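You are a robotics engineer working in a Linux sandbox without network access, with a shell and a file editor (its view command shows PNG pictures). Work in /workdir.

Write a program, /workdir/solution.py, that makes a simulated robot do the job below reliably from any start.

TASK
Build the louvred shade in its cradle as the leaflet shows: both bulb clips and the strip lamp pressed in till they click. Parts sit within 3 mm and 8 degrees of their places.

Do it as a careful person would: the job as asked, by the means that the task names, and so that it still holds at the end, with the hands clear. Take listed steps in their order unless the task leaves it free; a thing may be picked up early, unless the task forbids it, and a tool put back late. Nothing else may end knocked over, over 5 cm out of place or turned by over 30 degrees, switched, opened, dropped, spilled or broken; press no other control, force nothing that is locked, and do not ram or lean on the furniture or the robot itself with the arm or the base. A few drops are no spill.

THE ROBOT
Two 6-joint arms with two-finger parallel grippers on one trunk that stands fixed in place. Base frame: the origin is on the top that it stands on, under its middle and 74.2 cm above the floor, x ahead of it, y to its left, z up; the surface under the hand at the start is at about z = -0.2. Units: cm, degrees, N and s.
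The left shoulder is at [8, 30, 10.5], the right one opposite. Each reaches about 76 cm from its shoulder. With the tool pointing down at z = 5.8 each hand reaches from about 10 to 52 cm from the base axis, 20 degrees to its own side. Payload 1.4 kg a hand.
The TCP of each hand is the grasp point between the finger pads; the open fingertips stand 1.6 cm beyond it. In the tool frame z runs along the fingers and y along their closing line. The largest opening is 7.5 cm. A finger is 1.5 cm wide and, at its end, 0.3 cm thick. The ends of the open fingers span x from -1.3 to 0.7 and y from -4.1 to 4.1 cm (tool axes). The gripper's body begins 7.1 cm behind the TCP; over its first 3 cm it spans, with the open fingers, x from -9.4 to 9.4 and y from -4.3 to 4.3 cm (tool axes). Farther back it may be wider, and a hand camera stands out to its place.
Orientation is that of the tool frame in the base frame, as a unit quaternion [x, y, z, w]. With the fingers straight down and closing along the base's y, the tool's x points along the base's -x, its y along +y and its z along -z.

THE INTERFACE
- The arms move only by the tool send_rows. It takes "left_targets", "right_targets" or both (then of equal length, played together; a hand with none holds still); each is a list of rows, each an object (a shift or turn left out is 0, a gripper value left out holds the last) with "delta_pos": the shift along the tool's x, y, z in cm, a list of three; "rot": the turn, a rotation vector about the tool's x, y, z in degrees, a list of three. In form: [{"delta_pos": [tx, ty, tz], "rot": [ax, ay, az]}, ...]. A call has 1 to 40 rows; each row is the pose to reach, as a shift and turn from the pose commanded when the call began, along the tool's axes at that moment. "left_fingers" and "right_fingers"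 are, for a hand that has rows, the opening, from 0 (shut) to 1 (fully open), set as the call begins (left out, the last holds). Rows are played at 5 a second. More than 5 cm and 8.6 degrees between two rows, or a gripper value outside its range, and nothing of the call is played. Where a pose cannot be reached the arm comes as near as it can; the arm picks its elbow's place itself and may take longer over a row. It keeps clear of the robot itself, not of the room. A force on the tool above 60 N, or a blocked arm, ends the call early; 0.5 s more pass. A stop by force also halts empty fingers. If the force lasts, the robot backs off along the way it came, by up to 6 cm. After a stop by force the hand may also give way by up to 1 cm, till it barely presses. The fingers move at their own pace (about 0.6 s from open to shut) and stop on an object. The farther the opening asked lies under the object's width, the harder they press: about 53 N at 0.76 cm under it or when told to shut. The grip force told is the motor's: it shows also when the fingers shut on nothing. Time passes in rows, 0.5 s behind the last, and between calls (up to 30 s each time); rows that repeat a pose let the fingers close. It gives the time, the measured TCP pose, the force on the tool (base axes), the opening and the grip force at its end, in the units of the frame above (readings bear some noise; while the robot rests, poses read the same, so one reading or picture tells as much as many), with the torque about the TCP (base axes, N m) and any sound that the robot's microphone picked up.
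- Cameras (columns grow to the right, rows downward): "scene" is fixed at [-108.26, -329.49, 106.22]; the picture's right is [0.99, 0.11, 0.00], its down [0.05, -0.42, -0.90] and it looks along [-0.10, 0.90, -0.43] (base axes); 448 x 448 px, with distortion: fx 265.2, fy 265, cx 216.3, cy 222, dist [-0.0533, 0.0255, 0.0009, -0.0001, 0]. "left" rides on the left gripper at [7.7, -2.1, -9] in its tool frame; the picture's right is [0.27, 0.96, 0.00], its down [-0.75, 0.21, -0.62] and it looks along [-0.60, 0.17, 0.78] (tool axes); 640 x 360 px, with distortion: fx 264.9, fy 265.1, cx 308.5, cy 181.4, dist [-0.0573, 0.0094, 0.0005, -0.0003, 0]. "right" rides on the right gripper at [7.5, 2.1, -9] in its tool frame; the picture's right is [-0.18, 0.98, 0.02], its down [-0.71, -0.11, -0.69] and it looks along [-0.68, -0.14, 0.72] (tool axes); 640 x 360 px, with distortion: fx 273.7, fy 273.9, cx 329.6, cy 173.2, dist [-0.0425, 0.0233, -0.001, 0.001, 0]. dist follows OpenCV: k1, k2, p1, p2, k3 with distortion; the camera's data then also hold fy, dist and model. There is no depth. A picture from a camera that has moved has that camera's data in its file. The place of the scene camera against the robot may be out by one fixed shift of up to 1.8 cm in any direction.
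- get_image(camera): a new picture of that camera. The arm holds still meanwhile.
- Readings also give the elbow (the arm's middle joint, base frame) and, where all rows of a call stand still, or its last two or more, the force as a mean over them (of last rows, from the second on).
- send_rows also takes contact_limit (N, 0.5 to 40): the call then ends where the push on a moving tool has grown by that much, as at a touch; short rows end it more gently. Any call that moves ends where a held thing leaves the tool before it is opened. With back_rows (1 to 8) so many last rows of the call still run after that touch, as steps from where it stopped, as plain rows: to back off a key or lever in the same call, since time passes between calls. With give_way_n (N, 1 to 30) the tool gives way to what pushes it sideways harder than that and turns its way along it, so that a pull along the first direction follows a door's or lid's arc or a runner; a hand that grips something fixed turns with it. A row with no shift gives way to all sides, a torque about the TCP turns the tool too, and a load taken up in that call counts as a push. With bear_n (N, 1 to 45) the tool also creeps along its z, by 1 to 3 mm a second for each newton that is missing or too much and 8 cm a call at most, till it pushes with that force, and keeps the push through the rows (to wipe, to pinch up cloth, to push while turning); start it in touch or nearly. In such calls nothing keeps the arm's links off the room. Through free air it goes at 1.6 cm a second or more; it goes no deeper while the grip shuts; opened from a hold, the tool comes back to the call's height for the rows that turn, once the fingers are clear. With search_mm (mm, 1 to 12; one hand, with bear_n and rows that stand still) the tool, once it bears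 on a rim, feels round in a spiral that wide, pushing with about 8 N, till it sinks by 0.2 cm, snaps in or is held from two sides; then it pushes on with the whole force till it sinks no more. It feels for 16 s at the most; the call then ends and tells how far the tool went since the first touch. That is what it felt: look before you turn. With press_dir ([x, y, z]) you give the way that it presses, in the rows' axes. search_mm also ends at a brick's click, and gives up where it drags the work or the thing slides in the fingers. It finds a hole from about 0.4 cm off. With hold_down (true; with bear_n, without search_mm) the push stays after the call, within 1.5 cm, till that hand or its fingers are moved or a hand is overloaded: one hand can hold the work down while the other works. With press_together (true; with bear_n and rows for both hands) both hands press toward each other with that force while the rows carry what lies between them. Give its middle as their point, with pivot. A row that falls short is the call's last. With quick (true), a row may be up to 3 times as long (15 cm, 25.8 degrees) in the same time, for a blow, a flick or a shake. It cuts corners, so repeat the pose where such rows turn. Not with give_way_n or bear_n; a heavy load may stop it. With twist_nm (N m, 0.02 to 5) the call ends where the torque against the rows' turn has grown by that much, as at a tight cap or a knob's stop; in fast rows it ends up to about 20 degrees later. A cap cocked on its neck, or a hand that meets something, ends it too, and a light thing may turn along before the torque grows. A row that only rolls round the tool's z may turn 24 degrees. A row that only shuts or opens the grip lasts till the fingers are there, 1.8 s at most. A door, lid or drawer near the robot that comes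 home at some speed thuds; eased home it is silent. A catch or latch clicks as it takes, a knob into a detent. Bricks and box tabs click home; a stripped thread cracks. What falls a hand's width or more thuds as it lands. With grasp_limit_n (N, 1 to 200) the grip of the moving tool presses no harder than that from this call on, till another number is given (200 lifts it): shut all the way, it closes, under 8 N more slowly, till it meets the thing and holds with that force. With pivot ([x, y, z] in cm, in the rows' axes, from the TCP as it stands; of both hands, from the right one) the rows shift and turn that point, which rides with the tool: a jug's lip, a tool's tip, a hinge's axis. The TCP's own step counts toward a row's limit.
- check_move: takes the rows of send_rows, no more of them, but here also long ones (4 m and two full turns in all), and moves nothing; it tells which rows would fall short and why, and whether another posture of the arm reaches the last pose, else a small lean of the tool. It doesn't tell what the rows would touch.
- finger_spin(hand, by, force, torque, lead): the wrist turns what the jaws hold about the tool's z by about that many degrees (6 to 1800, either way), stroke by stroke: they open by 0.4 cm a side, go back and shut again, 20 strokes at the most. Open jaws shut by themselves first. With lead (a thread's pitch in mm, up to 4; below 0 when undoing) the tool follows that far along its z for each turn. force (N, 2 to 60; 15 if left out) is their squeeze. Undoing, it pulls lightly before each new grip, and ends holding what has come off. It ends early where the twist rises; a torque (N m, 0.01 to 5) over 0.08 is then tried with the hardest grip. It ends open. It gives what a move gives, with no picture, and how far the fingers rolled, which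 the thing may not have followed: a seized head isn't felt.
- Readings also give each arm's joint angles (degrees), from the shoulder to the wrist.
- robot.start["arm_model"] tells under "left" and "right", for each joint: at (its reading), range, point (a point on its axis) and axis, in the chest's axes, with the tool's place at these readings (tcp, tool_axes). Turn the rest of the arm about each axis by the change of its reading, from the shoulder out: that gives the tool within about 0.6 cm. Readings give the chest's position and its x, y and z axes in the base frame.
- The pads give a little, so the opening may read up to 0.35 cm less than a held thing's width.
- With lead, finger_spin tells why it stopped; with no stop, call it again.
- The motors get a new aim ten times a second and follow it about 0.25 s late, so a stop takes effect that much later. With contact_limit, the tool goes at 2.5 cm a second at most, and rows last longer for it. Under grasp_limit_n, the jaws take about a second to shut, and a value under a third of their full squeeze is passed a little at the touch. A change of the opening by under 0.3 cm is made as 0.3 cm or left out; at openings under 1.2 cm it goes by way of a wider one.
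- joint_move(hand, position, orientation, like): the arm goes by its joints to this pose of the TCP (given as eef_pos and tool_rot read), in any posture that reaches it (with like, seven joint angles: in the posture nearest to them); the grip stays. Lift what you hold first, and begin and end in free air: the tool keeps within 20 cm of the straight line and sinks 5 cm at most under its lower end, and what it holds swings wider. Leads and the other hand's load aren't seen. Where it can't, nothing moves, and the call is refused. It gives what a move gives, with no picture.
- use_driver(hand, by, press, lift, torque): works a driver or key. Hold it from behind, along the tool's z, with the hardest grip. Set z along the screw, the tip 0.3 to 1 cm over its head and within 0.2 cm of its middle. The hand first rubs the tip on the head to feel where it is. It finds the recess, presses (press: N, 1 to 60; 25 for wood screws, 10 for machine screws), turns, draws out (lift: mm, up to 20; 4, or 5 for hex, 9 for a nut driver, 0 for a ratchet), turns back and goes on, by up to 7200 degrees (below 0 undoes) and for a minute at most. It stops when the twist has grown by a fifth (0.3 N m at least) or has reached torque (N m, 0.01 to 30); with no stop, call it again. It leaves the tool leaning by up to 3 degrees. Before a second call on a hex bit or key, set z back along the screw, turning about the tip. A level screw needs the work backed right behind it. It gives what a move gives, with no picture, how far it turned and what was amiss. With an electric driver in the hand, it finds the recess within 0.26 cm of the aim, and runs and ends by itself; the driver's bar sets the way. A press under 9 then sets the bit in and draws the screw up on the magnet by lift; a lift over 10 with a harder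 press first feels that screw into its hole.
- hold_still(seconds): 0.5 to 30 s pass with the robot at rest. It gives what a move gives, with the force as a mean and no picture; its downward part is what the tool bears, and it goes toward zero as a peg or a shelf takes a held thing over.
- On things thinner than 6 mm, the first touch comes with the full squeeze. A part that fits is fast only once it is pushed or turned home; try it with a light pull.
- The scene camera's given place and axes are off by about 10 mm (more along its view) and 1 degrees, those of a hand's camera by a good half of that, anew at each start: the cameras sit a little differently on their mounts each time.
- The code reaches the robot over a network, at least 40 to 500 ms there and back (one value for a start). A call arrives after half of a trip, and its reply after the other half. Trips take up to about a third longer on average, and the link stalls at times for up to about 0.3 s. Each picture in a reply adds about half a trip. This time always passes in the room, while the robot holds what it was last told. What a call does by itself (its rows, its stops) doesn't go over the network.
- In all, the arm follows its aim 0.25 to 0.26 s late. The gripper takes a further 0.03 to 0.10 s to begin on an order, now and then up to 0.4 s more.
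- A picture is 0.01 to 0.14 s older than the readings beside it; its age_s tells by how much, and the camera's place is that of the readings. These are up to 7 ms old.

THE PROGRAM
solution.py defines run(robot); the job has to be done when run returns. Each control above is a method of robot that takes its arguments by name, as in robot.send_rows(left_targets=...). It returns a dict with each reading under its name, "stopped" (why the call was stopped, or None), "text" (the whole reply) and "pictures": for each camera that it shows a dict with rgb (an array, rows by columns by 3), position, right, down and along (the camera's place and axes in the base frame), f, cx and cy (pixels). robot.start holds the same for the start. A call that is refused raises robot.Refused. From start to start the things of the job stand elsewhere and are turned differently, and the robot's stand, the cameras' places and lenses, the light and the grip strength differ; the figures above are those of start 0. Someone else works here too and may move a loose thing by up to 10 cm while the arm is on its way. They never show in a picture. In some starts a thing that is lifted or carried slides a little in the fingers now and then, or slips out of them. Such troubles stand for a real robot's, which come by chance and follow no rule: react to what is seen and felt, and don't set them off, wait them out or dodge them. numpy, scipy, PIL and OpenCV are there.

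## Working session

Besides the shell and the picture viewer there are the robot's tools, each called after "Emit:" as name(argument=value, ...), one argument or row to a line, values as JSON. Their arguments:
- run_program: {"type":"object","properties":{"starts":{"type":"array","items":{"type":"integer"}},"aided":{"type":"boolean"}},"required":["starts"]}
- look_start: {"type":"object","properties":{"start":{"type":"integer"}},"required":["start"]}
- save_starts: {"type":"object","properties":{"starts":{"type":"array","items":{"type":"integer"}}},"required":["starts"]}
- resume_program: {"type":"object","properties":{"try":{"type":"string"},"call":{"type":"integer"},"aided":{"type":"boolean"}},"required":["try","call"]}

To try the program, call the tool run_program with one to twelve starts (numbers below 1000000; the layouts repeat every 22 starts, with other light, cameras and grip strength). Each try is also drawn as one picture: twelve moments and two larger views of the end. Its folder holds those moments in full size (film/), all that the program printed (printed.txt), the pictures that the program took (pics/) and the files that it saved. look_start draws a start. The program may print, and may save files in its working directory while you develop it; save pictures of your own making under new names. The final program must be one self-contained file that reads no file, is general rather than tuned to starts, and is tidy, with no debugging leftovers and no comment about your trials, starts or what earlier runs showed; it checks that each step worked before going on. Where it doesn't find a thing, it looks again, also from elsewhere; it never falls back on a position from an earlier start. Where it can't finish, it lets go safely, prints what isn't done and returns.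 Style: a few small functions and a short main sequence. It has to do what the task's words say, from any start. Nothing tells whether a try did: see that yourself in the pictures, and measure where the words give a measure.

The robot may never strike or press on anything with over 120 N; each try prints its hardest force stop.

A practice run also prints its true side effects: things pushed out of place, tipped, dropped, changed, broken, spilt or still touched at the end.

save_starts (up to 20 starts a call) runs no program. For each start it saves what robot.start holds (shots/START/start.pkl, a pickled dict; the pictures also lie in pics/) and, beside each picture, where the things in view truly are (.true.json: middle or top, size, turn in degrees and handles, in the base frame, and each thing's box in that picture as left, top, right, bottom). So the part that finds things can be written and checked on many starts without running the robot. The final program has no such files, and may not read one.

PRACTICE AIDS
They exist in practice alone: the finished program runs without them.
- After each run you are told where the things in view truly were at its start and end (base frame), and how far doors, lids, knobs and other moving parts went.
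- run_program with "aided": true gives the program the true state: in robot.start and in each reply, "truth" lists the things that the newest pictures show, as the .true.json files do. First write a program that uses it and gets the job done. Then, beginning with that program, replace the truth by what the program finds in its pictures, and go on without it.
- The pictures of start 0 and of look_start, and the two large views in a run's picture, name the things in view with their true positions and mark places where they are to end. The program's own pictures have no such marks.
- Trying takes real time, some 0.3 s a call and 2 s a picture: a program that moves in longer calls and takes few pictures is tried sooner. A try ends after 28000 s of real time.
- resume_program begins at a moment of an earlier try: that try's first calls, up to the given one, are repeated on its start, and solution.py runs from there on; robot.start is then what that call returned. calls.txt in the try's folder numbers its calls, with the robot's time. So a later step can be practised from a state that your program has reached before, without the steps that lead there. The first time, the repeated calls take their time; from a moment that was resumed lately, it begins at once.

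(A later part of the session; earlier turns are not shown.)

Emit:
run_program(
  starts=[154,155,156,157,158,159,160,161,162,163,164],
)

```text
start 154: the program ran to its end; ended at 1155 s after 571 calls; force stops 0; side effects: none; picture: runs/034_start154/film.png
truly, at the start (base frame, cm): slotted trough middle [27.1, 20.4, 2.5], turned 53.0 degrees; reflector strip middle [19.5, -10.9, 0.4], turned 101.0 degrees; brass louvre middle [34.6, -26.3, 1.6], turned 5.0 degrees; brass louvre middle [37.6, -26.0, 1.6], turned 5.0 degrees; brass louvre middle [40.6, -25.8, 1.6], turned 5.0 degrees; brass louvre middle [43.5, -25.5, 1.6], turned 5.0 degrees; brass louvre middle [46.4, -25.3, 1.6], turned 5.0 degrees; brass louvre middle [49.2, -25.1, 1.6], turned 5.0 degrees; walnut end cheek middle [31.7, -26.5, 3.4], turned 5.0 degrees; walnut end cheek middle [52.2, -24.8, 3.4], turned 5.0 degrees; bulb clip middle [39.5, -36.1, 0.6], turned 39.0 degrees; strip lamp middle [47.8, 1.9, 1.9], turned -85.0 degrees; dimmer packet middle [29.0, -39.8, 1.1], turned -47.0 degrees; white spares box inner wall middle [41.5, -52.7, -0.1], turned to 0.0 degrees (shut 90.0, open 0.0); white spares box wall top middle [40.6, -55.2, -0.1], turned to 0.0 degrees (shut 90.0, open 0.0); white spares box right front ear middle [27.6, -52.9, -0.1], turned to -0.0 degrees (shut 90.0, open 0.0)
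truly, at the end (base frame, cm): slotted trough middle [36.4, -2.0, 3.7], turned -85.0 degrees; reflector strip middle [36.5, -2.1, 1.9], turned 94.0 degrees; brass louvre middle [36.8, -6.7, 6.2], turned 95.0 degrees; brass louvre middle [37.0, -9.8, 6.2], turned 95.0 degrees; brass louvre middle [36.1, 2.6, 6.2], turned -85.0 degrees; brass louvre middle [36.3, -0.5, 6.2], turned 95.0 degrees; brass louvre middle [36.6, -3.6, 6.2], turned 94.0 degrees; brass louvre middle [35.8, 5.8, 6.2], turned 95.0 degrees; walnut end cheek middle [35.4, 10.7, 4.5], turned -86.0 degrees; walnut end cheek middle [37.4, -14.8, 4.5], turned 95.0 degrees; bulb clip middle [35.6, 8.7, 2.8], turned -86.0 degrees; strip lamp middle [36.4, -2.0, 3.3], turned -86.0 degrees; dimmer packet middle [29.0, -39.8, 1.1], turned -47.0 degrees; white spares box right front ear middle [27.6, -52.9, -0.1], turned to -0.0 degrees (shut 90.0, open 0.0); white spares box inner wall middle [41.5, -52.7, -0.1], turned to 0.0 degrees (shut 90.0, open 0.0); white spares box wall top middle [40.6, -55.2, -0.1], turned to 0.0 degrees (shut 90.0, open 0.0)
truly, parts that move: white spares box inner wall turns from 90 (shut) to 0 (open) degrees: 0 at the start, 0 to 0 on the way, 0 at the end; white spares box wall top turns from 90 (shut) to 0 (open) degrees: 0 at the start, 0 to 0 on the way, 0 at the end; white spares box right front ear turns from 90 (shut) to 0 (open) degrees: -0 at the start, -0 to -0 on the way, -0 at the end; white spares box right side turns from 90 (shut) to 0 (open) degrees: 0 at the start, 0 to 0 on the way, 0 at the end; white spares box front wall turns from 90 (shut) to 0 (open) degrees: -0 at the start, -0 to -0 on the way, -0 at the end; white spares box right back ear turns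 from 90 (shut) to 0 (open) degrees: 0 at the start, 0 to 0 on the way, 0 at the end; white spares box left front ear turns from 90 (shut) to 0 (open) degrees: -0 at the start, -0 to -0 on the way, -0 at the end; white spares box back wall turns from 90 (shut) to 0 (open) degrees: -0 at the start, -0 to -0 on the way, -0 at the end
clip: the arm fell short
The shade is built.

start 155: the program ran to its end; ended at 1022 s after 528 calls; force stops 0; side effects: none; picture: runs/034_start155/film.png
truly, at the start (base frame, cm): slotted trough middle [28.6, 21.9, 2.1], turned -160.0 degrees; brass louvre middle [36.6, -26.2, 1.2], turned 6.0 degrees; brass louvre middle [39.3, -25.9, 1.2], turned 6.0 degrees; brass louvre middle [42.1, -25.6, 1.2], turned 6.0 degrees; brass louvre middle [44.9, -25.3, 1.2], turned 6.0 degrees; brass louvre middle [47.6, -25.0, 1.2], turned 6.0 degrees; brass louvre middle [50.4, -24.7, 1.2], turned 6.0 degrees; walnut end cheek middle [33.7, -26.5, 2.9], turned 6.0 degrees; walnut end cheek middle [53.1, -24.4, 2.9], turned 6.0 degrees; strip lamp middle [48.6, 2.3, 1.6], turned -84.0 degrees; dimmer packet middle [31.3, -38.8, 0.8], turned -37.0 degrees; white spares box right front ear middle [31.1, -52.4, -0.4], turned to -0.0 degrees (shut 90.0, open 0.0); white spares box inner wall middle [44.9, -54.6, -0.4], turned to 0.0 degrees (shut 90.0, open 0.0); white spares box wall top middle [43.6, -56.9, -0.4], turned to 0.0 degrees (shut 90.0, open 0.0); white spares box front wall middle [42.2, -59.2, -0.4], turned to -0.0 degrees (shut 90.0, open 0.0); leaflet middle [62.6, 3.3, 12.7], turned -82.0 degrees
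truly, at the end (base frame, cm): slotted trough middle [37.3, -2.1, 3.2], turned 96.0 degrees; reflector strip middle [37.3, -2.1, 1.5], turned -84.0 degrees; brass louvre middle [37.4, -3.6, 5.6], turned 96.0 degrees; brass louvre middle [37.7, -6.6, 5.6], turned 96.0 degrees; brass louvre middle [38.1, -9.4, 5.6], turned 96.0 degrees; brass louvre middle [36.8, 2.3, 5.6], turned 96.0 degrees; brass louvre middle [36.4, 5.3, 5.6], turned 96.0 degrees; brass louvre middle [37.1, -0.6, 5.6], turned 96.0 degrees; walnut end cheek middle [36.0, 10.1, 4.0], turned 96.0 degrees; walnut end cheek middle [38.6, -14.2, 4.0], turned 96.0 degrees; bulb clip middle [36.2, 8.1, 2.4], turned 96.0 degrees; strip lamp middle [37.3, -2.1, 2.9], turned -84.0 degrees; dimmer packet middle [31.3, -38.8, 0.8], turned -37.0 degrees; white spares box right front ear middle [31.1, -52.4, -0.4], turned to -0.0 degrees (shut 90.0, open 0.0); white spares box right side middle [26.4, -60.4, -0.4], turned to 0.0 degrees (shut 90.0, open 0.0); white spares box inner wall middle [44.9, -54.6, -0.4], turned to 0.0 degrees (shut 90.0, open 0.0)
truly, parts that move: white spares box right front ear turns from 90 (shut) to 0 (open) degrees: -0 at the start, -0 to -0 on the way, -0 at the end; white spares box inner wall turns from 90 (shut) to 0 (open) degrees: 0 at the start, 0 to 0 on the way, 0 at the end; white spares box wall top turns from 90 (shut) to 0 (open) degrees: 0 at the start, 0 to 0 on the way, 0 at the end; white spares box front wall turns from 90 (shut) to 0 (open) degrees: -0 at the start, -0 to -0 on the way, -0 at the end; white spares box right side turns from 90 (shut) to 0 (open) degrees: 0 at the start, 0 to 0 on the way, 0 at the end; white spares box back wall turns from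 90 (shut) to 0 (open) degrees: -0 at the start, -0 to -0 on the way, -0 at the end; white spares box right back ear turns from 90 (shut) to 0 (open) degrees: 0 at the start, 0 to 0 on the way, 0 at the end; white spares box right lid wing turns from 90 (shut) to 0 (open) degrees: 0 at the start, 0 to 0 on the way, 0 at the end
The shade is built.

start 156: the program ran to its end; ended at 1340 s after 729 calls; force stops 0; side effects: none; picture: runs/034_start156/film.png
truly, at the start (base frame, cm): slotted trough middle [36.4, 24.3, 1.7], turned 151.0 degrees; brass louvre middle [35.4, -28.7, 0.8], turned 1.0 degrees; brass louvre middle [38.3, -28.6, 0.8], turned 1.0 degrees; brass louvre middle [41.1, -28.6, 0.8], turned 1.0 degrees; brass louvre middle [43.8, -28.6, 0.8], turned 1.0 degrees; brass louvre middle [46.8, -28.5, 0.8], turned 1.0 degrees; brass louvre middle [49.4, -28.5, 0.8], turned 1.0 degrees; walnut end cheek middle [32.6, -28.7, 2.5], turned 1.0 degrees; walnut end cheek middle [52.3, -28.4, 2.5], turned 1.0 degrees; strip lamp middle [50.2, -1.5, 1.1], turned -89.0 degrees; dimmer packet middle [34.5, -42.6, 1.3], turned -12.0 degrees; white spares box inner wall middle [35.5, -52.1, -0.8], turned to 0.0 degrees (shut 90.0, open 0.0); white spares box wall top middle [35.1, -54.7, -0.8], turned to 0.0 degrees (shut 90.0, open 0.0); white spares box front wall middle [34.8, -57.3, -0.8], turned to -0.0 degrees (shut 90.0, open 0.0); white spares box left front ear middle [47.7, -58.9, -0.8], turned to -0.0 degrees (shut 90.0, open 0.0); leaflet middle [64.3, 0.7, 12.3], turned -88.0 degrees
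truly, at the end (base frame, cm): slotted trough middle [38.6, -4.5, 2.8], turned 91.0 degrees; reflector strip middle [38.7, -4.5, 1.1], turned 91.0 degrees; brass louvre middle [38.7, -9.0, 5.2], turned 91.0 degrees; brass louvre middle [38.7, -12.0, 5.2], turned 91.0 degrees; brass louvre middle [38.5, 2.9, 5.2], turned 91.0 degrees; brass louvre middle [38.6, -6.0, 5.2], turned 91.0 degrees; brass louvre middle [38.6, -3.1, 5.2], turned 91.0 degrees; brass louvre middle [38.5, -0.1, 5.2], turned 91.0 degrees; walnut end cheek middle [38.5, 7.8, 3.6], turned -89.0 degrees; walnut end cheek middle [38.7, -16.8, 3.6], turned 91.0 degrees; bulb clip middle [38.5, 5.8, 2.0], turned 90.0 degrees; bulb clip middle [38.7, -14.8, 2.0], turned -89.0 degrees; strip lamp middle [38.6, -4.5, 2.5], turned -89.0 degrees; dimmer packet middle [34.5, -42.6, 1.3], turned -12.0 degrees; white spares box inner wall middle [35.5, -52.1, -0.8], turned to 0.0 degrees (shut 90.0, open 0.0); white spares box wall top middle [35.1, -54.7, -0.8], turned to 0.0 degrees (shut 90.0, open 0.0)
truly, parts that move: white spares box inner wall turns from 90 (shut) to 0 (open) degrees: 0 at the start, 0 to 0 on the way, 0 at the end; white spares box wall top turns from 90 (shut) to 0 (open) degrees: 0 at the start, 0 to 0 on the way, 0 at the end; white spares box front wall turns from 90 (shut) to 0 (open) degrees: -0 at the start, -0 to -0 on the way, -0 at the end; white spares box left front ear turns from 90 (shut) to 0 (open) degrees: -0 at the start, -0 to -0 on the way, -0 at the end; white spares box right front ear turns from 90 (shut) to 0 (open) degrees: -0 at the start, -0 to -0 on the way, -0 at the end; white spares box right side turns from 90 (shut) to 0 (open) degrees: 0 at the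 start, 0 to 0 on the way, 0 at the end; white spares box back wall turns from 90 (shut) to 0 (open) degrees: -0 at the start, -0 to -0 on the way, -0 at the end; white spares box right back ear turns from 90 (shut) to 0 (open) degrees: 0 at the start, 0 to 0 on the way, 0 at the end
clip: it is not where it was
louvre: stopped in row 6 (right hand): the held thing left the tool; the commanded pose is now the measured one
louvre: it is not in its seat
louvre: stopped in row 6 (left hand): the held thing left the tool; the commanded pose is now the measured one
The shade is built.

start 157: the program ran to its end; ended at 1012 s after 556 calls; force stops 0; side effects: none; picture: runs/034_start157/film.png
truly, at the start (base frame, cm): slotted trough middle [25.4, 30.0, 2.7], turned 93.0 degrees; reflector strip middle [21.1, -5.8, 0.6], turned -98.0 degrees; brass louvre middle [36.3, -29.7, 1.7], turned 2.0 degrees; brass louvre middle [39.1, -29.6, 1.7], turned 2.0 degrees; brass louvre middle [42.2, -29.5, 1.7], turned 2.0 degrees; brass louvre middle [45.0, -29.4, 1.7], turned 2.0 degrees; walnut end cheek middle [27.2, -30.1, 3.6], turned 2.0 degrees; walnut end cheek middle [48.1, -29.3, 3.6], turned 2.0 degrees; bulb clip middle [36.2, -39.5, 0.8], turned 60.0 degrees; strip lamp middle [44.6, -2.4, 2.1], turned -88.0 degrees; dimmer packet middle [23.6, -42.1, 1.3], turned -20.0 degrees; leaflet middle [59.1, -1.8, 13.1], turned -87.0 degrees; white spares box inner wall middle [36.5, -62.1, 0.0], turned to 0.0 degrees (shut 90.0, open 0.0); white spares box wall top middle [36.2, -64.7, 0.0], turned to 0.0 degrees (shut 90.0, open 0.0); white spares box front wall middle [35.8, -67.4, 0.0], turned to -0.0 degrees (shut 90.0, open 0.0); white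 spares box left front ear middle [48.8, -68.8, 0.0], turned to -0.0 degrees (shut 90.0, open 0.0)
truly, at the end (base frame, cm): slotted trough middle [33.2, -5.7, 3.9], turned 92.0 degrees; reflector strip middle [33.3, -5.7, 2.0], turned -88.0 degrees; brass louvre middle [33.3, -10.6, 6.4], turned 92.0 degrees; brass louvre middle [33.3, -7.4, 6.4], turned 92.0 degrees; brass louvre middle [33.4, -13.7, 6.4], turned 92.0 degrees; brass louvre middle [33.0, -1.0, 6.4], turned 92.0 degrees; brass louvre middle [32.8, 2.2, 6.4], turned 92.0 degrees; brass louvre middle [33.1, -4.2, 6.4], turned 93.0 degrees; walnut end cheek middle [32.7, 7.3, 4.8], turned 92.0 degrees; walnut end cheek middle [33.7, -18.8, 4.8], turned 92.0 degrees; bulb clip middle [33.6, -16.7, 3.0], turned 92.0 degrees; bulb clip middle [32.8, 5.2, 3.0], turned 92.0 degrees; strip lamp middle [33.2, -5.7, 3.5], turned -88.0 degrees; dimmer packet middle [23.6, -42.1, 1.3], turned -20.0 degrees; white spares box inner wall middle [36.5, -62.1, 0.0], turned to 0.0 degrees (shut 90.0, open 0.0); white spares box front wall middle [35.8, -67.4, 0.0], turned to -0.0 degrees (shut 90.0, open 0.0)
truly, parts that move: white spares box inner wall turns from 90 (shut) to 0 (open) degrees: 0 at the start, 0 to 0 on the way, 0 at the end; white spares box wall top turns from 90 (shut) to 0 (open) degrees: 0 at the start, 0 to 0 on the way, 0 at the end; white spares box front wall turns from 90 (shut) to 0 (open) degrees: -0 at the start, -0 to -0 on the way, -0 at the end; white spares box left front ear turns from 90 (shut) to 0 (open) degrees: -0 at the start, -0 to -0 on the way, -0 at the end; white spares box right side turns from 90 (shut) to 0 (open) degrees: 0 at the start, 0 to 0 on the way,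 0 at the end; white spares box right front ear turns from 90 (shut) to 0 (open) degrees: -0 at the start, -0 to -0 on the way, -0 at the end; white spares box left side turns from 90 (shut) to 0 (open) degrees: 0 at the start, 0 to 0 on the way, 0 at the end
The shade is built.

start 158: the program ran to its end; ended at 1029 s after 549 calls; force stops 0; side effects: none; picture: runs/034_start158/film.png
truly, at the start (base frame, cm): slotted trough middle [23.7, 25.2, 2.9], turned 94.0 degrees; brass louvre middle [35.2, -29.2, 1.9], turned 3.0 degrees; brass louvre middle [38.5, -29.0, 1.9], turned 3.0 degrees; brass louvre middle [41.5, -28.8, 1.9], turned 3.0 degrees; brass louvre middle [44.6, -28.6, 1.9], turned 3.0 degrees; brass louvre middle [47.8, -28.5, 1.9], turned 3.0 degrees; brass louvre middle [50.9, -28.3, 1.9], turned 3.0 degrees; walnut end cheek middle [32.1, -29.4, 3.8], turned 3.0 degrees; walnut end cheek middle [54.1, -28.1, 3.8], turned 3.0 degrees; strip lamp middle [45.4, 3.6, 1.2], turned -84.0 degrees; dimmer packet middle [38.5, -43.9, 1.3], turned -9.0 degrees; white spares box inner wall middle [40.4, -54.7, 0.1], turned to 0.0 degrees (shut 90.0, open 0.0); white spares box wall top middle [40.4, -57.4, 0.1], turned to 0.0 degrees (shut 90.0, open 0.0); white spares box front wall middle [40.4, -60.0, 0.1], turned to -0.0 degrees (shut 90.0, open 0.0); white spares box left front ear middle [53.4, -59.9, 0.1], turned to -0.0 degrees (shut 90.0, open 0.0); leaflet middle [64.0, 2.1, 13.2], turned -87.0 degrees
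truly, at the end (base frame, cm): slotted trough middle [38.2, -5.1, 4.1], turned 93.0 degrees; reflector strip middle [38.1, -5.1, 2.2], turned 93.0 degrees; brass louvre middle [38.6, -13.4, 6.8], turned 94.0 degrees; brass louvre middle [38.2, -6.7, 6.8], turned -87.0 degrees; brass louvre middle [38.4, -10.1, 6.8], turned 93.0 degrees; brass louvre middle [38.0, -3.4, 6.8], turned -87.0 degrees; brass louvre middle [37.6, 3.3, 6.8], turned 94.0 degrees; brass louvre middle [37.8, -0.1, 6.8], turned 93.0 degrees; walnut end cheek middle [37.3, 8.6, 5.1], turned -87.0 degrees; walnut end cheek middle [39.0, -18.8, 5.1], turned 94.0 degrees; bulb clip middle [37.5, 6.5, 3.2], turned 93.0 degrees; bulb clip middle [38.9, -16.6, 3.2], turned 94.0 degrees; strip lamp middle [38.2, -5.1, 3.8], turned -87.0 degrees; dimmer packet middle [38.5, -43.9, 1.3], turned -9.0 degrees; white spares box inner wall middle [40.4, -54.7, 0.1], turned to 0.0 degrees (shut 90.0, open 0.0); white spares box wall top middle [40.4, -57.4, 0.1], turned to 0.0 degrees (shut 90.0, open 0.0)
truly, parts that move: white spares box inner wall turns from 90 (shut) to 0 (open) degrees: 0 at the start, 0 to 0 on the way, 0 at the end; white spares box wall top turns from 90 (shut) to 0 (open) degrees: 0 at the start, 0 to 0 on the way, 0 at the end; white spares box front wall turns from 90 (shut) to 0 (open) degrees: -0 at the start, -0 to -0 on the way, -0 at the end; white spares box left front ear turns from 90 (shut) to 0 (open) degrees: -0 at the start, -0 to -0 on the way, -0 at the end; white spares box right side turns from 90 (shut) to 0 (open) degrees: 0 at the start, 0 to 0 on the way, 0 at the end; white spares box right front ear turns from 90 (shut) to 0 (open) degrees: -0 at the start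, -0 to -0 on the way, -0 at the end; white spares box left side turns from 90 (shut) to 0 (open) degrees: 0 at the start, 0 to 0 on the way, 0 at the end
lamp: there is no way to move it
The shade is built.

start 159: the program ran to its end; ended at 985 s after 531 calls; force stops 0; side effects: none; picture: runs/034_start159/film.png
truly, at the start (base frame, cm): slotted trough middle [40.6, 21.7, 2.7], turned -172.0 degrees; brass louvre middle [31.7, -34.1, 1.7], turned -5.0 degrees; brass louvre middle [35.0, -34.3, 1.7], turned -5.0 degrees; brass louvre middle [38.0, -34.6, 1.7], turned -5.0 degrees; brass louvre middle [40.9, -34.8, 1.7], turned -5.0 degrees; brass louvre middle [44.2, -35.1, 1.7], turned -5.0 degrees; brass louvre middle [47.1, -35.3, 1.7], turned -5.0 degrees; walnut end cheek middle [28.8, -33.8, 3.6], turned -5.0 degrees; walnut end cheek middle [50.2, -35.6, 3.6], turned -5.0 degrees; bulb clip middle [41.8, -44.1, 0.8], turned 133.0 degrees; strip lamp middle [49.7, -8.4, 2.1], turned -95.0 degrees; dimmer packet middle [27.1, -45.2, 1.3], turned 7.0 degrees; leaflet middle [63.5, -9.5, 13.1], turned -95.0 degrees; white spares box inner wall middle [28.7, -56.6, 0.0], turned to 0.0 degrees (shut 90.0, open 0.0); white spares box wall top middle [28.4, -59.2, 0.0], turned to 0.0 degrees (shut 90.0, open 0.0); white spares box left front ear middle [41.0, -63.2, 0.0], turned to -0.0 degrees (shut 90.0, open 0.0)
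truly, at the end (base frame, cm): slotted trough middle [37.9, -10.6, 3.9], turned 85.0 degrees; brass louvre middle [37.4, -15.5, 6.6], turned 85.0 degrees; brass louvre middle [37.1, -18.7, 6.6], turned 85.0 degrees; brass louvre middle [37.7, -12.2, 6.6], turned 85.0 degrees; brass louvre middle [38.1, -8.9, 6.6], turned 85.0 degrees; brass louvre middle [38.3, -5.7, 6.6], turned 85.0 degrees; brass louvre middle [38.6, -2.4, 6.6], turned 85.0 degrees; walnut end cheek middle [38.9, 2.8, 4.9], turned 85.0 degrees; walnut end cheek middle [36.7, -24.0, 4.9], turned 85.0 degrees; strip lamp middle [37.9, -10.6, 3.6], turned -95.0 degrees; dimmer packet middle [27.1, -45.2, 1.3], turned 7.0 degrees; white spares box inner wall middle [28.7, -56.6, 0.0], turned to 0.0 degrees (shut 90.0, open 0.0); white spares box wall top middle [28.4, -59.2, 0.0], turned to 0.0 degrees (shut 90.0, open 0.0); white spares box front wall middle [28.1, -61.8, 0.0], turned to -0.0 degrees (shut 90.0, open 0.0); white spares box left front ear middle [41.0, -63.2, 0.0], turned to -0.0 degrees (shut 90.0, open 0.0); white spares box right side middle [14.0, -69.2, 0.0], turned to 0.0 degrees (shut 90.0, open 0.0)
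truly, parts that move: white spares box inner wall turns from 90 (shut) to 0 (open) degrees: 0 at the start, 0 to 0 on the way, 0 at the end; white spares box wall top turns from 90 (shut) to 0 (open) degrees: 0 at the start, 0 to 0 on the way, 0 at the end; white spares box left front ear turns from 90 (shut) to 0 (open) degrees: -0 at the start, -0 to -0 on the way, -0 at the end; white spares box front wall turns from 90 (shut) to 0 (open) degrees: -0 at the start, -0 to -0 on the way, -0 at the end; white spares box right side turns from 90 (shut) to 0 (open) degrees: 0 at the start, 0 to 0 on the way, 0 at the end; white spares box left side turns from 90 (shut) to 0 (open) degrees: 0 at the start, 0 to 0 on the way, 0 at the end; white spares box right front ear turns from 90 (shut) to 0 (open) degrees: -0 at the start, -0 to -0 on the way, -0 at the end
The shade is built.

start 160: the program ran to its end; ended at 1148 s after 604 calls; force stops 0; side effects: none; picture: runs/034_start160/film.png
truly, at the start (base frame, cm): slotted trough middle [28.0, 25.2, 2.7], turned 8.0 degrees; brass louvre middle [34.7, -24.5, 1.6], turned 7.0 degrees; brass louvre middle [37.9, -24.1, 1.6], turned 7.0 degrees; brass louvre middle [41.2, -23.8, 1.6], turned 7.0 degrees; brass louvre middle [44.4, -23.4, 1.6], turned 7.0 degrees; brass louvre middle [47.8, -23.0, 1.6], turned 7.0 degrees; brass louvre middle [50.8, -22.6, 1.6], turned 7.0 degrees; walnut end cheek middle [31.6, -24.9, 3.6], turned 7.0 degrees; walnut end cheek middle [54.2, -22.2, 3.6], turned 7.0 degrees; strip lamp middle [47.4, 7.0, 2.0], turned -83.0 degrees; dimmer packet middle [41.0, -42.0, 1.1], turned -37.0 degrees; white spares box inner wall middle [38.8, -50.3, -0.2],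 turned to 0.0 degrees (shut 90.0, open 0.0); white spares box wall top middle [38.6, -52.9, -0.2], turned to 0.0 degrees (shut 90.0, open 0.0); white spares box front wall middle [38.4, -55.6, -0.2], turned to -0.0 degrees (shut 90.0, open 0.0); leaflet middle [61.5, 5.8, 12.9], turned -83.0 degrees; white spares box left front ear middle [51.4, -56.3, -0.2], turned to -0.0 degrees (shut 90.0, open 0.0)
truly, at the end (base frame, cm): slotted trough middle [36.6, -0.2, 4.0], turned -83.0 degrees; reflector strip middle [36.6, -0.2, 2.0], turned 97.0 degrees; brass louvre middle [36.4, 1.5, 6.7], turned -83.0 degrees; brass louvre middle [37.2, -5.4, 6.7], turned 97.0 degrees; brass louvre middle [36.7, -2.0, 6.7], turned 97.0 degrees; brass louvre middle [37.5, -8.9, 6.7], turned 97.0 degrees; brass louvre middle [36.0, 4.9, 6.7], turned 97.0 degrees; brass louvre middle [35.6, 8.4, 6.7], turned 96.0 degrees; walnut end cheek middle [35.0, 13.8, 4.9], turned -83.0 degrees; walnut end cheek middle [38.3, -14.3, 4.9], turned 97.0 degrees; bulb clip middle [35.2, 11.6, 3.0], turned -83.0 degrees; strip lamp middle [36.6, -0.2, 3.6], turned -83.0 degrees; dimmer packet middle [41.0, -42.0, 1.1], turned -37.0 degrees; white spares box inner wall middle [38.8, -50.3, -0.2], turned to 0.0 degrees (shut 90.0, open 0.0); white spares box wall top middle [38.6, -52.9, -0.2], turned to 0.0 degrees (shut 90.0, open 0.0); white spares box front wall middle [38.4, -55.6, -0.2], turned to -0.0 degrees (shut 90.0, open 0.0)
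truly, parts that move: white spares box inner wall turns from 90 (shut) to 0 (open) degrees: 0 at the start, 0 to 0 on the way, 0 at the end; white spares box wall top turns from 90 (shut) to 0 (open) degrees: 0 at the start, 0 to 0 on the way, 0 at the end; white spares box front wall turns from 90 (shut) to 0 (open) degrees: -0 at the start, -0 to -0 on the way, -0 at the end; white spares box left front ear turns from 90 (shut) to 0 (open) degrees: -0 at the start, -0 to -0 on the way, -0 at the end; white spares box right front ear turns from 90 (shut) to 0 (open) degrees: -0 at the start, -0 to -0 on the way, -0 at the end; white spares box back wall turns from 90 (shut) to 0 (open) degrees: -0 at the start, -0 to -0 on the way, -0 at the end; white spares box right side turns from 90 (shut) to 0 (open) degrees: 0 at the start, 0 to 0 on the way, 0 at the end; white spares box left side turns from 90 (shut) to 0 (open) degrees: 0 at the start, 0 to 0 on the way, 0 at the end
The shade is built.

start 161: the program ran to its end; ended at 2785 s after 1137 calls; force stops 0; side effects: tr clip1 is still touched; picture: runs/034_start161/film.png
truly, at the start (base frame, cm): slotted trough middle [33.5, 23.7, 2.3], turned -52.0 degrees; brass louvre middle [36.3, -30.4, 1.4], turned -2.0 degrees; brass louvre middle [39.2, -30.5, 1.4], turned -2.0 degrees; brass louvre middle [41.9, -30.6, 1.4], turned -2.0 degrees; brass louvre middle [44.9, -30.6, 1.4], turned -2.0 degrees; brass louvre middle [47.6, -30.7, 1.4], turned -2.0 degrees; walnut end cheek middle [30.6, -30.3, 3.1], turned -2.0 degrees; walnut end cheek middle [50.5, -30.8, 3.1], turned -2.0 degrees; bulb clip middle [45.9, -19.4, 0.5], turned 55.0 degrees; strip lamp middle [49.3,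 -3.8, 1.7], turned -92.0 degrees; dimmer packet middle [30.8, -42.3, 1.1], turned -40.0 degrees; white spares box inner wall middle [31.0, -54.9, -0.2], turned to 0.0 degrees (shut 90.0, open 0.0); white spares box wall top middle [30.7, -57.6, -0.2], turned to 0.0 degrees (shut 90.0, open 0.0); white spares box left front ear middle [43.5, -61.1, -0.2], turned to -0.0 degrees (shut 90.0, open 0.0); white spares box front wall middle [30.5, -60.3, -0.2], turned to -0.0 degrees (shut 90.0, open 0.0); leaflet middle [63.6, 3.2, 12.9], turned -90.0 degrees
truly, at the end (base frame, cm): slotted trough middle [37.6, -6.5, 3.4], turned -92.0 degrees; reflector strip middle [37.5, -6.5, 1.7], turned -92.0 degrees; brass louvre middle [33.3, -30.3, 1.4], turned -2.0 degrees; brass louvre middle [36.2, -30.4, 1.4], turned -2.0 degrees; brass louvre middle [39.2, -30.5, 1.4], turned -2.0 degrees; brass louvre middle [41.9, -30.6, 1.4], turned -2.0 degrees; brass louvre middle [44.9, -30.6, 1.4], turned -2.0 degrees; walnut end cheek middle [30.6, -30.3, 3.1], turned -2.0 degrees; walnut end cheek middle [50.5, -30.8, 3.1], turned -2.0 degrees; bulb clip middle [37.9, 4.0, 2.6], turned 89.0 degrees; bulb clip middle [24.4, 37.1, 13.1], turned 41.0 degrees; strip lamp middle [49.3, -3.8, 1.7], turned -92.0 degrees; dimmer packet middle [32.5, -43.4, 1.1], turned -44.0 degrees; white spares box inner wall middle [31.0, -54.9, -0.2], turned to 0.0 degrees (shut 90.0, open 0.0); white spares box wall top middle [30.7, -57.6, -0.2], turned to 0.0 degrees (shut 90.0, open 0.0); white spares box right front ear middle [17.6, -59.0, -0.2], turned to -0.0 degrees (shut 90.0, open 0.0)
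truly, parts that move: white spares box inner wall turns from 90 (shut) to 0 (open) degrees: 0 at the start, 0 to 0 on the way, 0 at the end; white spares box wall top turns from 90 (shut) to 0 (open) degrees: 0 at the start, 0 to 0 on the way, 0 at the end; white spares box left front ear turns from 90 (shut) to 0 (open) degrees: -0 at the start, -0 to -0 on the way, -0 at the end; white spares box front wall turns from 90 (shut) to 0 (open) degrees: -0 at the start, -0 to -0 on the way, -0 at the end; white spares box right side turns from 90 (shut) to 0 (open) degrees: 0 at the start, 0 to 0 on the way, 0 at the end; white spares box right front ear turns from 90 (shut) to 0 (open) degrees: -0 at the start, -0 to -0 on the way, -0 at the end; white spares box back wall turns from 90 (shut) to 0 (open) degrees: -0 at the start, -0 to -0 on the way, -0 at the end; white spares box left side turns from 90 (shut) to 0 (open) degrees: 0 at the start, 0 to 0 on the way, 0 at the end
clip: it is not where it was
clip: the fingers missed it
clip: the clip is not to be seen
clip: there is no way to move it
clip: the clip is not to be seen
clip: the clip is not to be seen
clip: the fingers missed it
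clip: it is not where it was
clip: the fingers missed it
clip: the fingers missed it
clip: there is no way to move it
clip: there is no way to move it
clip: there is no way to move it
clip: there is no way to move it
clip: there is no way to move it
clip: there is no way to move it
clip: there is no way to move it
clip: there is no way to move it
clip: there is no way to move it
clip: there is no way to move it
clip: there is no way to move it
clip: there is no way to move it
clip: there is no way to move it
clip: there is no way to move it
clip: there is no way to move it
clip: there is no way to move it
clip: there is no way to move it
clip: there is no way to move it
clip: there is no way to move it
clip: there is no way to move it
clip: there is no way to move it
clip: there is no way to move it
clip: there is no way to move it
clip: there is no way to move it
clip: there is no way to move it
clip: there is no way to move it
clip: there is no way to move it
clip: there is no way to move it
clip: there is no way to move it
clip: there is no way to move it
clip: there is no way to move it
clip: there is no way to move it
clip: there is no way to move it
clip: there is no way to move it
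clip: there is no way to move it
clip: there is no way to move it
Stopped, because the clip would not go in.
Not fitted: clip, lamp, cheek, cheek, louvre, louvre, louvre, louvre, louvre, louvre

start 162: the program ran to its end; ended at 1610 s after 720 calls; force stops 0; side effects: none; picture: runs/034_start162/film.png
truly, at the start (base frame, cm): slotted trough middle [33.8, 19.8, 2.3], turned -139.0 degrees; reflector strip middle [19.4, -2.1, 0.1], turned -175.0 degrees; brass louvre middle [33.9, -29.0, 1.3], turned 0.0 degrees; brass louvre middle [37.1, -29.1, 1.3], turned 0.0 degrees; brass louvre middle [40.2, -29.1, 1.3], turned 0.0 degrees; brass louvre middle [43.1, -29.1, 1.3], turned 0.0 degrees; brass louvre middle [46.3, -29.1, 1.3], turned 0.0 degrees; brass louvre middle [49.2, -29.1, 1.3], turned 0.0 degrees; walnut end cheek middle [30.9, -29.0, 3.2], turned 0.0 degrees; walnut end cheek middle [52.3, -29.1, 3.2], turned 0.0 degrees; bulb clip middle [45.9, -3.2, 0.4], turned -135.0 degrees; strip lamp middle [49.8, -2.1, 1.7], turned -90.0 degrees; dimmer packet middle [36.5, -43.4, 0.8], turned -47.0 degrees; white spares box inner wall middle [37.9, -56.0, -0.4], turned to 0.0 degrees (shut 90.0, open 0.0); white spares box wall top middle [36.9, -58.4, -0.4], turned to 0.0 degrees (shut 90.0, open 0.0); white spares box front wall middle [35.9, -60.9, -0.4], turned to -0.0 degrees (shut 90.0, open 0.0)
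truly, at the end (base frame, cm): slotted trough middle [38.2, -5.1, 3.5], turned 90.0 degrees; reflector strip middle [38.1, -5.0, 1.7], turned 90.0 degrees; brass louvre middle [38.1, -9.9, 6.1], turned 90.0 degrees; brass louvre middle [38.1, -6.7, 6.1], turned 90.0 degrees; brass louvre middle [38.1, -13.2, 6.1], turned 89.0 degrees; brass louvre middle [38.1, -3.5, 6.1], turned -90.0 degrees; brass louvre middle [38.2, 3.0, 6.1], turned 90.0 degrees; brass louvre middle [38.1, -0.2, 6.1], turned 90.0 degrees; walnut end cheek middle [38.2, 8.3, 4.4], turned -90.0 degrees; walnut end cheek middle [38.0, -18.4, 4.4], turned 89.0 degrees; bulb clip middle [38.2, 6.1, 2.6], turned 89.0 degrees; strip lamp middle [38.2, -5.1, 3.2], turned -91.0 degrees; dimmer packet middle [36.5, -43.4, 0.8], turned -47.0 degrees; white spares box inner wall middle [37.9, -56.0, -0.4], turned to 0.0 degrees (shut 90.0, open 0.0); white spares box wall top middle [36.9, -58.4, -0.4], turned to 0.0 degrees (shut 90.0, open 0.0); white spares box front wall middle [35.9, -60.9, -0.4], turned to -0.0 degrees (shut 90.0, open 0.0)
truly, parts that move: white spares box inner wall turns from 90 (shut) to 0 (open) degrees: 0 at the start, 0 to 0 on the way, 0 at the end; white spares box wall top turns from 90 (shut) to 0 (open) degrees: 0 at the start, 0 to 0 on the way, 0 at the end; white spares box front wall turns from 90 (shut) to 0 (open) degrees: -0 at the start, -0 to -0 on the way, -0 at the end; white spares box right side turns from 90 (shut) to 0 (open) degrees: 0 at the start, 0 to 0 on the way, 0 at the end; white spares box right front ear turns from 90 (shut) to 0 (open) degrees: -0 at the start, -0 to -0 on the way, -0 at the end; white spares box back wall turns from 90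 (shut) to 0 (open) degrees: -0 at the start, -0 to -0 on the way, -0 at the end; white spares box left side turns from 90 (shut) to 0 (open) degrees: 0 at the start, 0 to 0 on the way, 0 at the end; white spares box left front ear turns from 90 (shut) to 0 (open) degrees: -0 at the start, -0 to -0 on the way, -0 at the end
The shade is built.

start 163: the program ran to its end; ended at 1117 s after 591 calls; force stops 0; side effects: none; picture: runs/034_start163/film.png
truly, at the start (base frame, cm): slotted trough middle [27.3, 28.7, 2.1], turned -175.0 degrees; reflector strip middle [14.0, 5.4, -0.1], turned -82.0 degrees; brass louvre middle [31.5, -28.3, 1.1], turned 4.0 degrees; brass louvre middle [34.7, -28.0, 1.1], turned 4.0 degrees; brass louvre middle [37.8, -27.8, 1.1], turned 4.0 degrees; brass louvre middle [40.7, -27.7, 1.1], turned 4.0 degrees; brass louvre middle [44.0, -27.4, 1.1], turned 4.0 degrees; brass louvre middle [46.9, -27.3, 1.1], turned 4.0 degrees; walnut end cheek middle [28.5, -28.5, 3.0], turned 4.0 degrees; walnut end cheek middle [50.1, -27.0, 3.0], turned 4.0 degrees; strip lamp middle [45.4, -0.3, 1.5], turned -86.0 degrees; dimmer packet middle [34.9, -43.6, 0.5], turned -2.0 degrees; white spares box inner wall middle [38.5, -53.6, -0.6], turned to 0.0 degrees (shut 90.0, open 0.0); white spares box wall top middle [38.1, -56.3, -0.6], turned to 0.0 degrees (shut 90.0, open 0.0); white spares box front wall middle [37.7, -58.9, -0.6], turned to -0.0 degrees (shut 90.0, open 0.0); leaflet middle [59.0, 0.9, 12.5], turned -85.0 degrees
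truly, at the end (base frame, cm): slotted trough middle [34.2, -4.1, 3.3], turned 94.0 degrees; reflector strip middle [34.3, -4.2, 1.5], turned -86.0 degrees; brass louvre middle [34.6, -9.1, 6.0], turned 94.0 degrees; brass louvre middle [33.7, 4.1, 6.0], turned -86.0 degrees; brass louvre middle [34.8, -12.4, 6.0], turned 94.0 degrees; brass louvre middle [34.4, -5.8, 6.0], turned 94.0 degrees; brass louvre middle [34.1, -2.5, 6.0], turned 94.0 degrees; brass louvre middle [33.9, 0.8, 6.0], turned 94.0 degrees; walnut end cheek middle [35.1, -17.6, 4.3], turned 93.0 degrees; walnut end cheek middle [33.4, 9.3, 4.3], turned 94.0 degrees; bulb clip middle [35.0, -15.4, 2.4], turned 94.0 degrees; bulb clip middle [33.5, 7.2, 2.4], turned -86.0 degrees; strip lamp middle [34.2, -4.1, 3.0], turned -86.0 degrees; dimmer packet middle [34.9, -43.6, 0.5], turned -2.0 degrees; white spares box inner wall middle [38.5, -53.6, -0.6], turned to 0.0 degrees (shut 90.0, open 0.0); white spares box wall top middle [38.1, -56.3, -0.6], turned to 0.0 degrees (shut 90.0, open 0.0)
truly, parts that move: white spares box inner wall turns from 90 (shut) to 0 (open) degrees: 0 at the start, 0 to 0 on the way, 0 at the end; white spares box wall top turns from 90 (shut) to 0 (open) degrees: 0 at the start, 0 to 0 on the way, 0 at the end; white spares box front wall turns from 90 (shut) to 0 (open) degrees: -0 at the start, -0 to -0 on the way, -0 at the end; white spares box left front ear turns from 90 (shut) to 0 (open) degrees: -0 at the start, -0 to -0 on the way, -0 at the end; white spares box right side turns from 90 (shut) to 0 (open) degrees: 0 at the start, 0 to 0 on the way, 0 at the end; white spares box right front ear turns from 90 (shut) to 0 (open) degrees: -0 at the start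, -0 to -0 on the way, -0 at the end; white spares box left side turns from 90 (shut) to 0 (open) degrees: 0 at the start, 0 to 0 on the way, 0 at the end; white spares box back wall turns from 90 (shut) to 0 (open) degrees: -0 at the start, -0 to -0 on the way, -0 at the end
The shade is built.

start 164: the program ran to its end; ended at 1268 s after 613 calls; force stops 0; side effects: none; picture: runs/034_start164/film.png
truly, at the start (base frame, cm): slotted trough middle [38.7, 25.8, 2.9], turned 10.0 degrees; brass louvre middle [34.5, -31.3, 1.9], turned 1.0 degrees; brass louvre middle [37.8, -31.2, 1.9], turned 1.0 degrees; brass louvre middle [40.9, -31.1, 1.9], turned 1.0 degrees; brass louvre middle [43.9, -31.1, 1.9], turned 1.0 degrees; brass louvre middle [47.2, -31.0, 1.9], turned 1.0 degrees; brass louvre middle [50.1, -30.9, 1.9], turned 1.0 degrees; walnut end cheek middle [31.4, -31.3, 3.8], turned 1.0 degrees; walnut end cheek middle [53.4, -30.9, 3.8], turned 1.0 degrees; bulb clip middle [44.7, -24.2, 0.9], turned 169.0 degrees; strip lamp middle [49.9, -3.9, 2.3], turned -89.0 degrees; dimmer packet middle [28.2, -50.5, 1.4], turned -19.0 degrees; leaflet middle [64.1, -3.2, 13.2], turned -87.0 degrees; white spares box inner wall middle [27.4, -61.0, 0.1], turned to 0.0 degrees (shut 90.0, open 0.0); white spares box front wall middle [29.6, -65.8, 0.1], turned to -0.0 degrees (shut 90.0, open 0.0)
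truly, at the end (base frame, cm): slotted trough middle [38.3, -7.3, 4.1], turned -89.0 degrees; reflector strip middle [38.3, -7.2, 2.2], turned 91.0 degrees; brass louvre middle [38.3, -9.0, 6.8], turned 91.0 degrees; brass louvre middle [38.3, -5.6, 6.8], turned -89.0 degrees; brass louvre middle [38.4, -15.7, 6.8], turned 91.0 degrees; brass louvre middle [38.4, -12.3, 6.8], turned 91.0 degrees; brass louvre middle [38.2, -2.2, 6.8], turned 91.0 degrees; brass louvre middle [38.2, 1.1, 6.8], turned 91.0 degrees; walnut end cheek middle [38.1, 6.4, 5.1], turned 91.0 degrees; walnut end cheek middle [38.6, -21.0, 5.1], turned -89.0 degrees; bulb clip middle [38.1, 4.2, 3.2], turned -87.0 degrees; strip lamp middle [38.3, -7.3, 3.8], turned -89.0 degrees; dimmer packet middle [28.2, -50.5, 1.4], turned -19.0 degrees; white spares box inner wall middle [27.4, -61.0, 0.1], turned to 0.0 degrees (shut 90.0, open 0.0); white spares box wall top middle [28.5, -63.4, 0.1], turned to 0.0 degrees (shut 90.0, open 0.0); white spares box left front ear middle [41.3, -60.2, 0.1], turned to -0.0 degrees (shut 90.0, open 0.0)
truly, parts that move: white spares box inner wall turns from 90 (shut) to 0 (open) degrees: 0 at the start, 0 to 0 on the way, 0 at the end; white spares box front wall turns from 90 (shut) to 0 (open) degrees: -0 at the start, -0 to -0 on the way, -0 at the end; white spares box left front ear turns from 90 (shut) to 0 (open) degrees: -0 at the start, -0 to -0 on the way, -0 at the end; white spares box wall top turns from 90 (shut) to 0 (open) degrees: 0 at the start, 0 to 0 on the way, 0 at the end; white spares box right front ear turns from 90 (shut) to 0 (open) degrees: -0 at the start, -0 to -0 on the way, -0 at the end; white spares box left side turns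 from 90 (shut) to 0 (open) degrees: 0 at the start, 0 to 0 on the way, 0 at the end
reflector: stopped in row 6 (right hand): the held thing left the tool; the commanded pose is now the measured one
The shade is built.
```

```bash
cd /workdir && ls && cat runs/034_start161/printed.txt | cut -c1-200 | uniq -c | head -60 && wc -l src/*
```

```text
bak
dev
pics
runs
shots
solution.py
src
start0
      1 clip: it is not where it was
      1 clip: the fingers missed it
      1 clip: the clip is not to be seen
      1 clip: there is no way to move it
      2 clip: the clip is not to be seen
      1 clip: the fingers missed it
      1 clip: it is not where it was
      2 clip: the fingers missed it
     36 clip: there is no way to move it
      1 Stopped, because the clip would not go in.
      1 Not fitted: clip, lamp, cheek, cheek, louvre, louvre, louvre, louvre, louvre, louvre
    81 src/a_geom.py
   128 src/b_shapes.py
   117 src/c_parts.py
    76 src/d_kin.py
    62 src/e_view.py
   281 src/f_world.py
   214 src/g_arm.py
    80 src/h_calib.py
   252 src/i_find.py
   110 src/j_move.py
    96 src/k_plan.py
   573 src/l_job.py
    13 src/m_main.py
  2083 total
```

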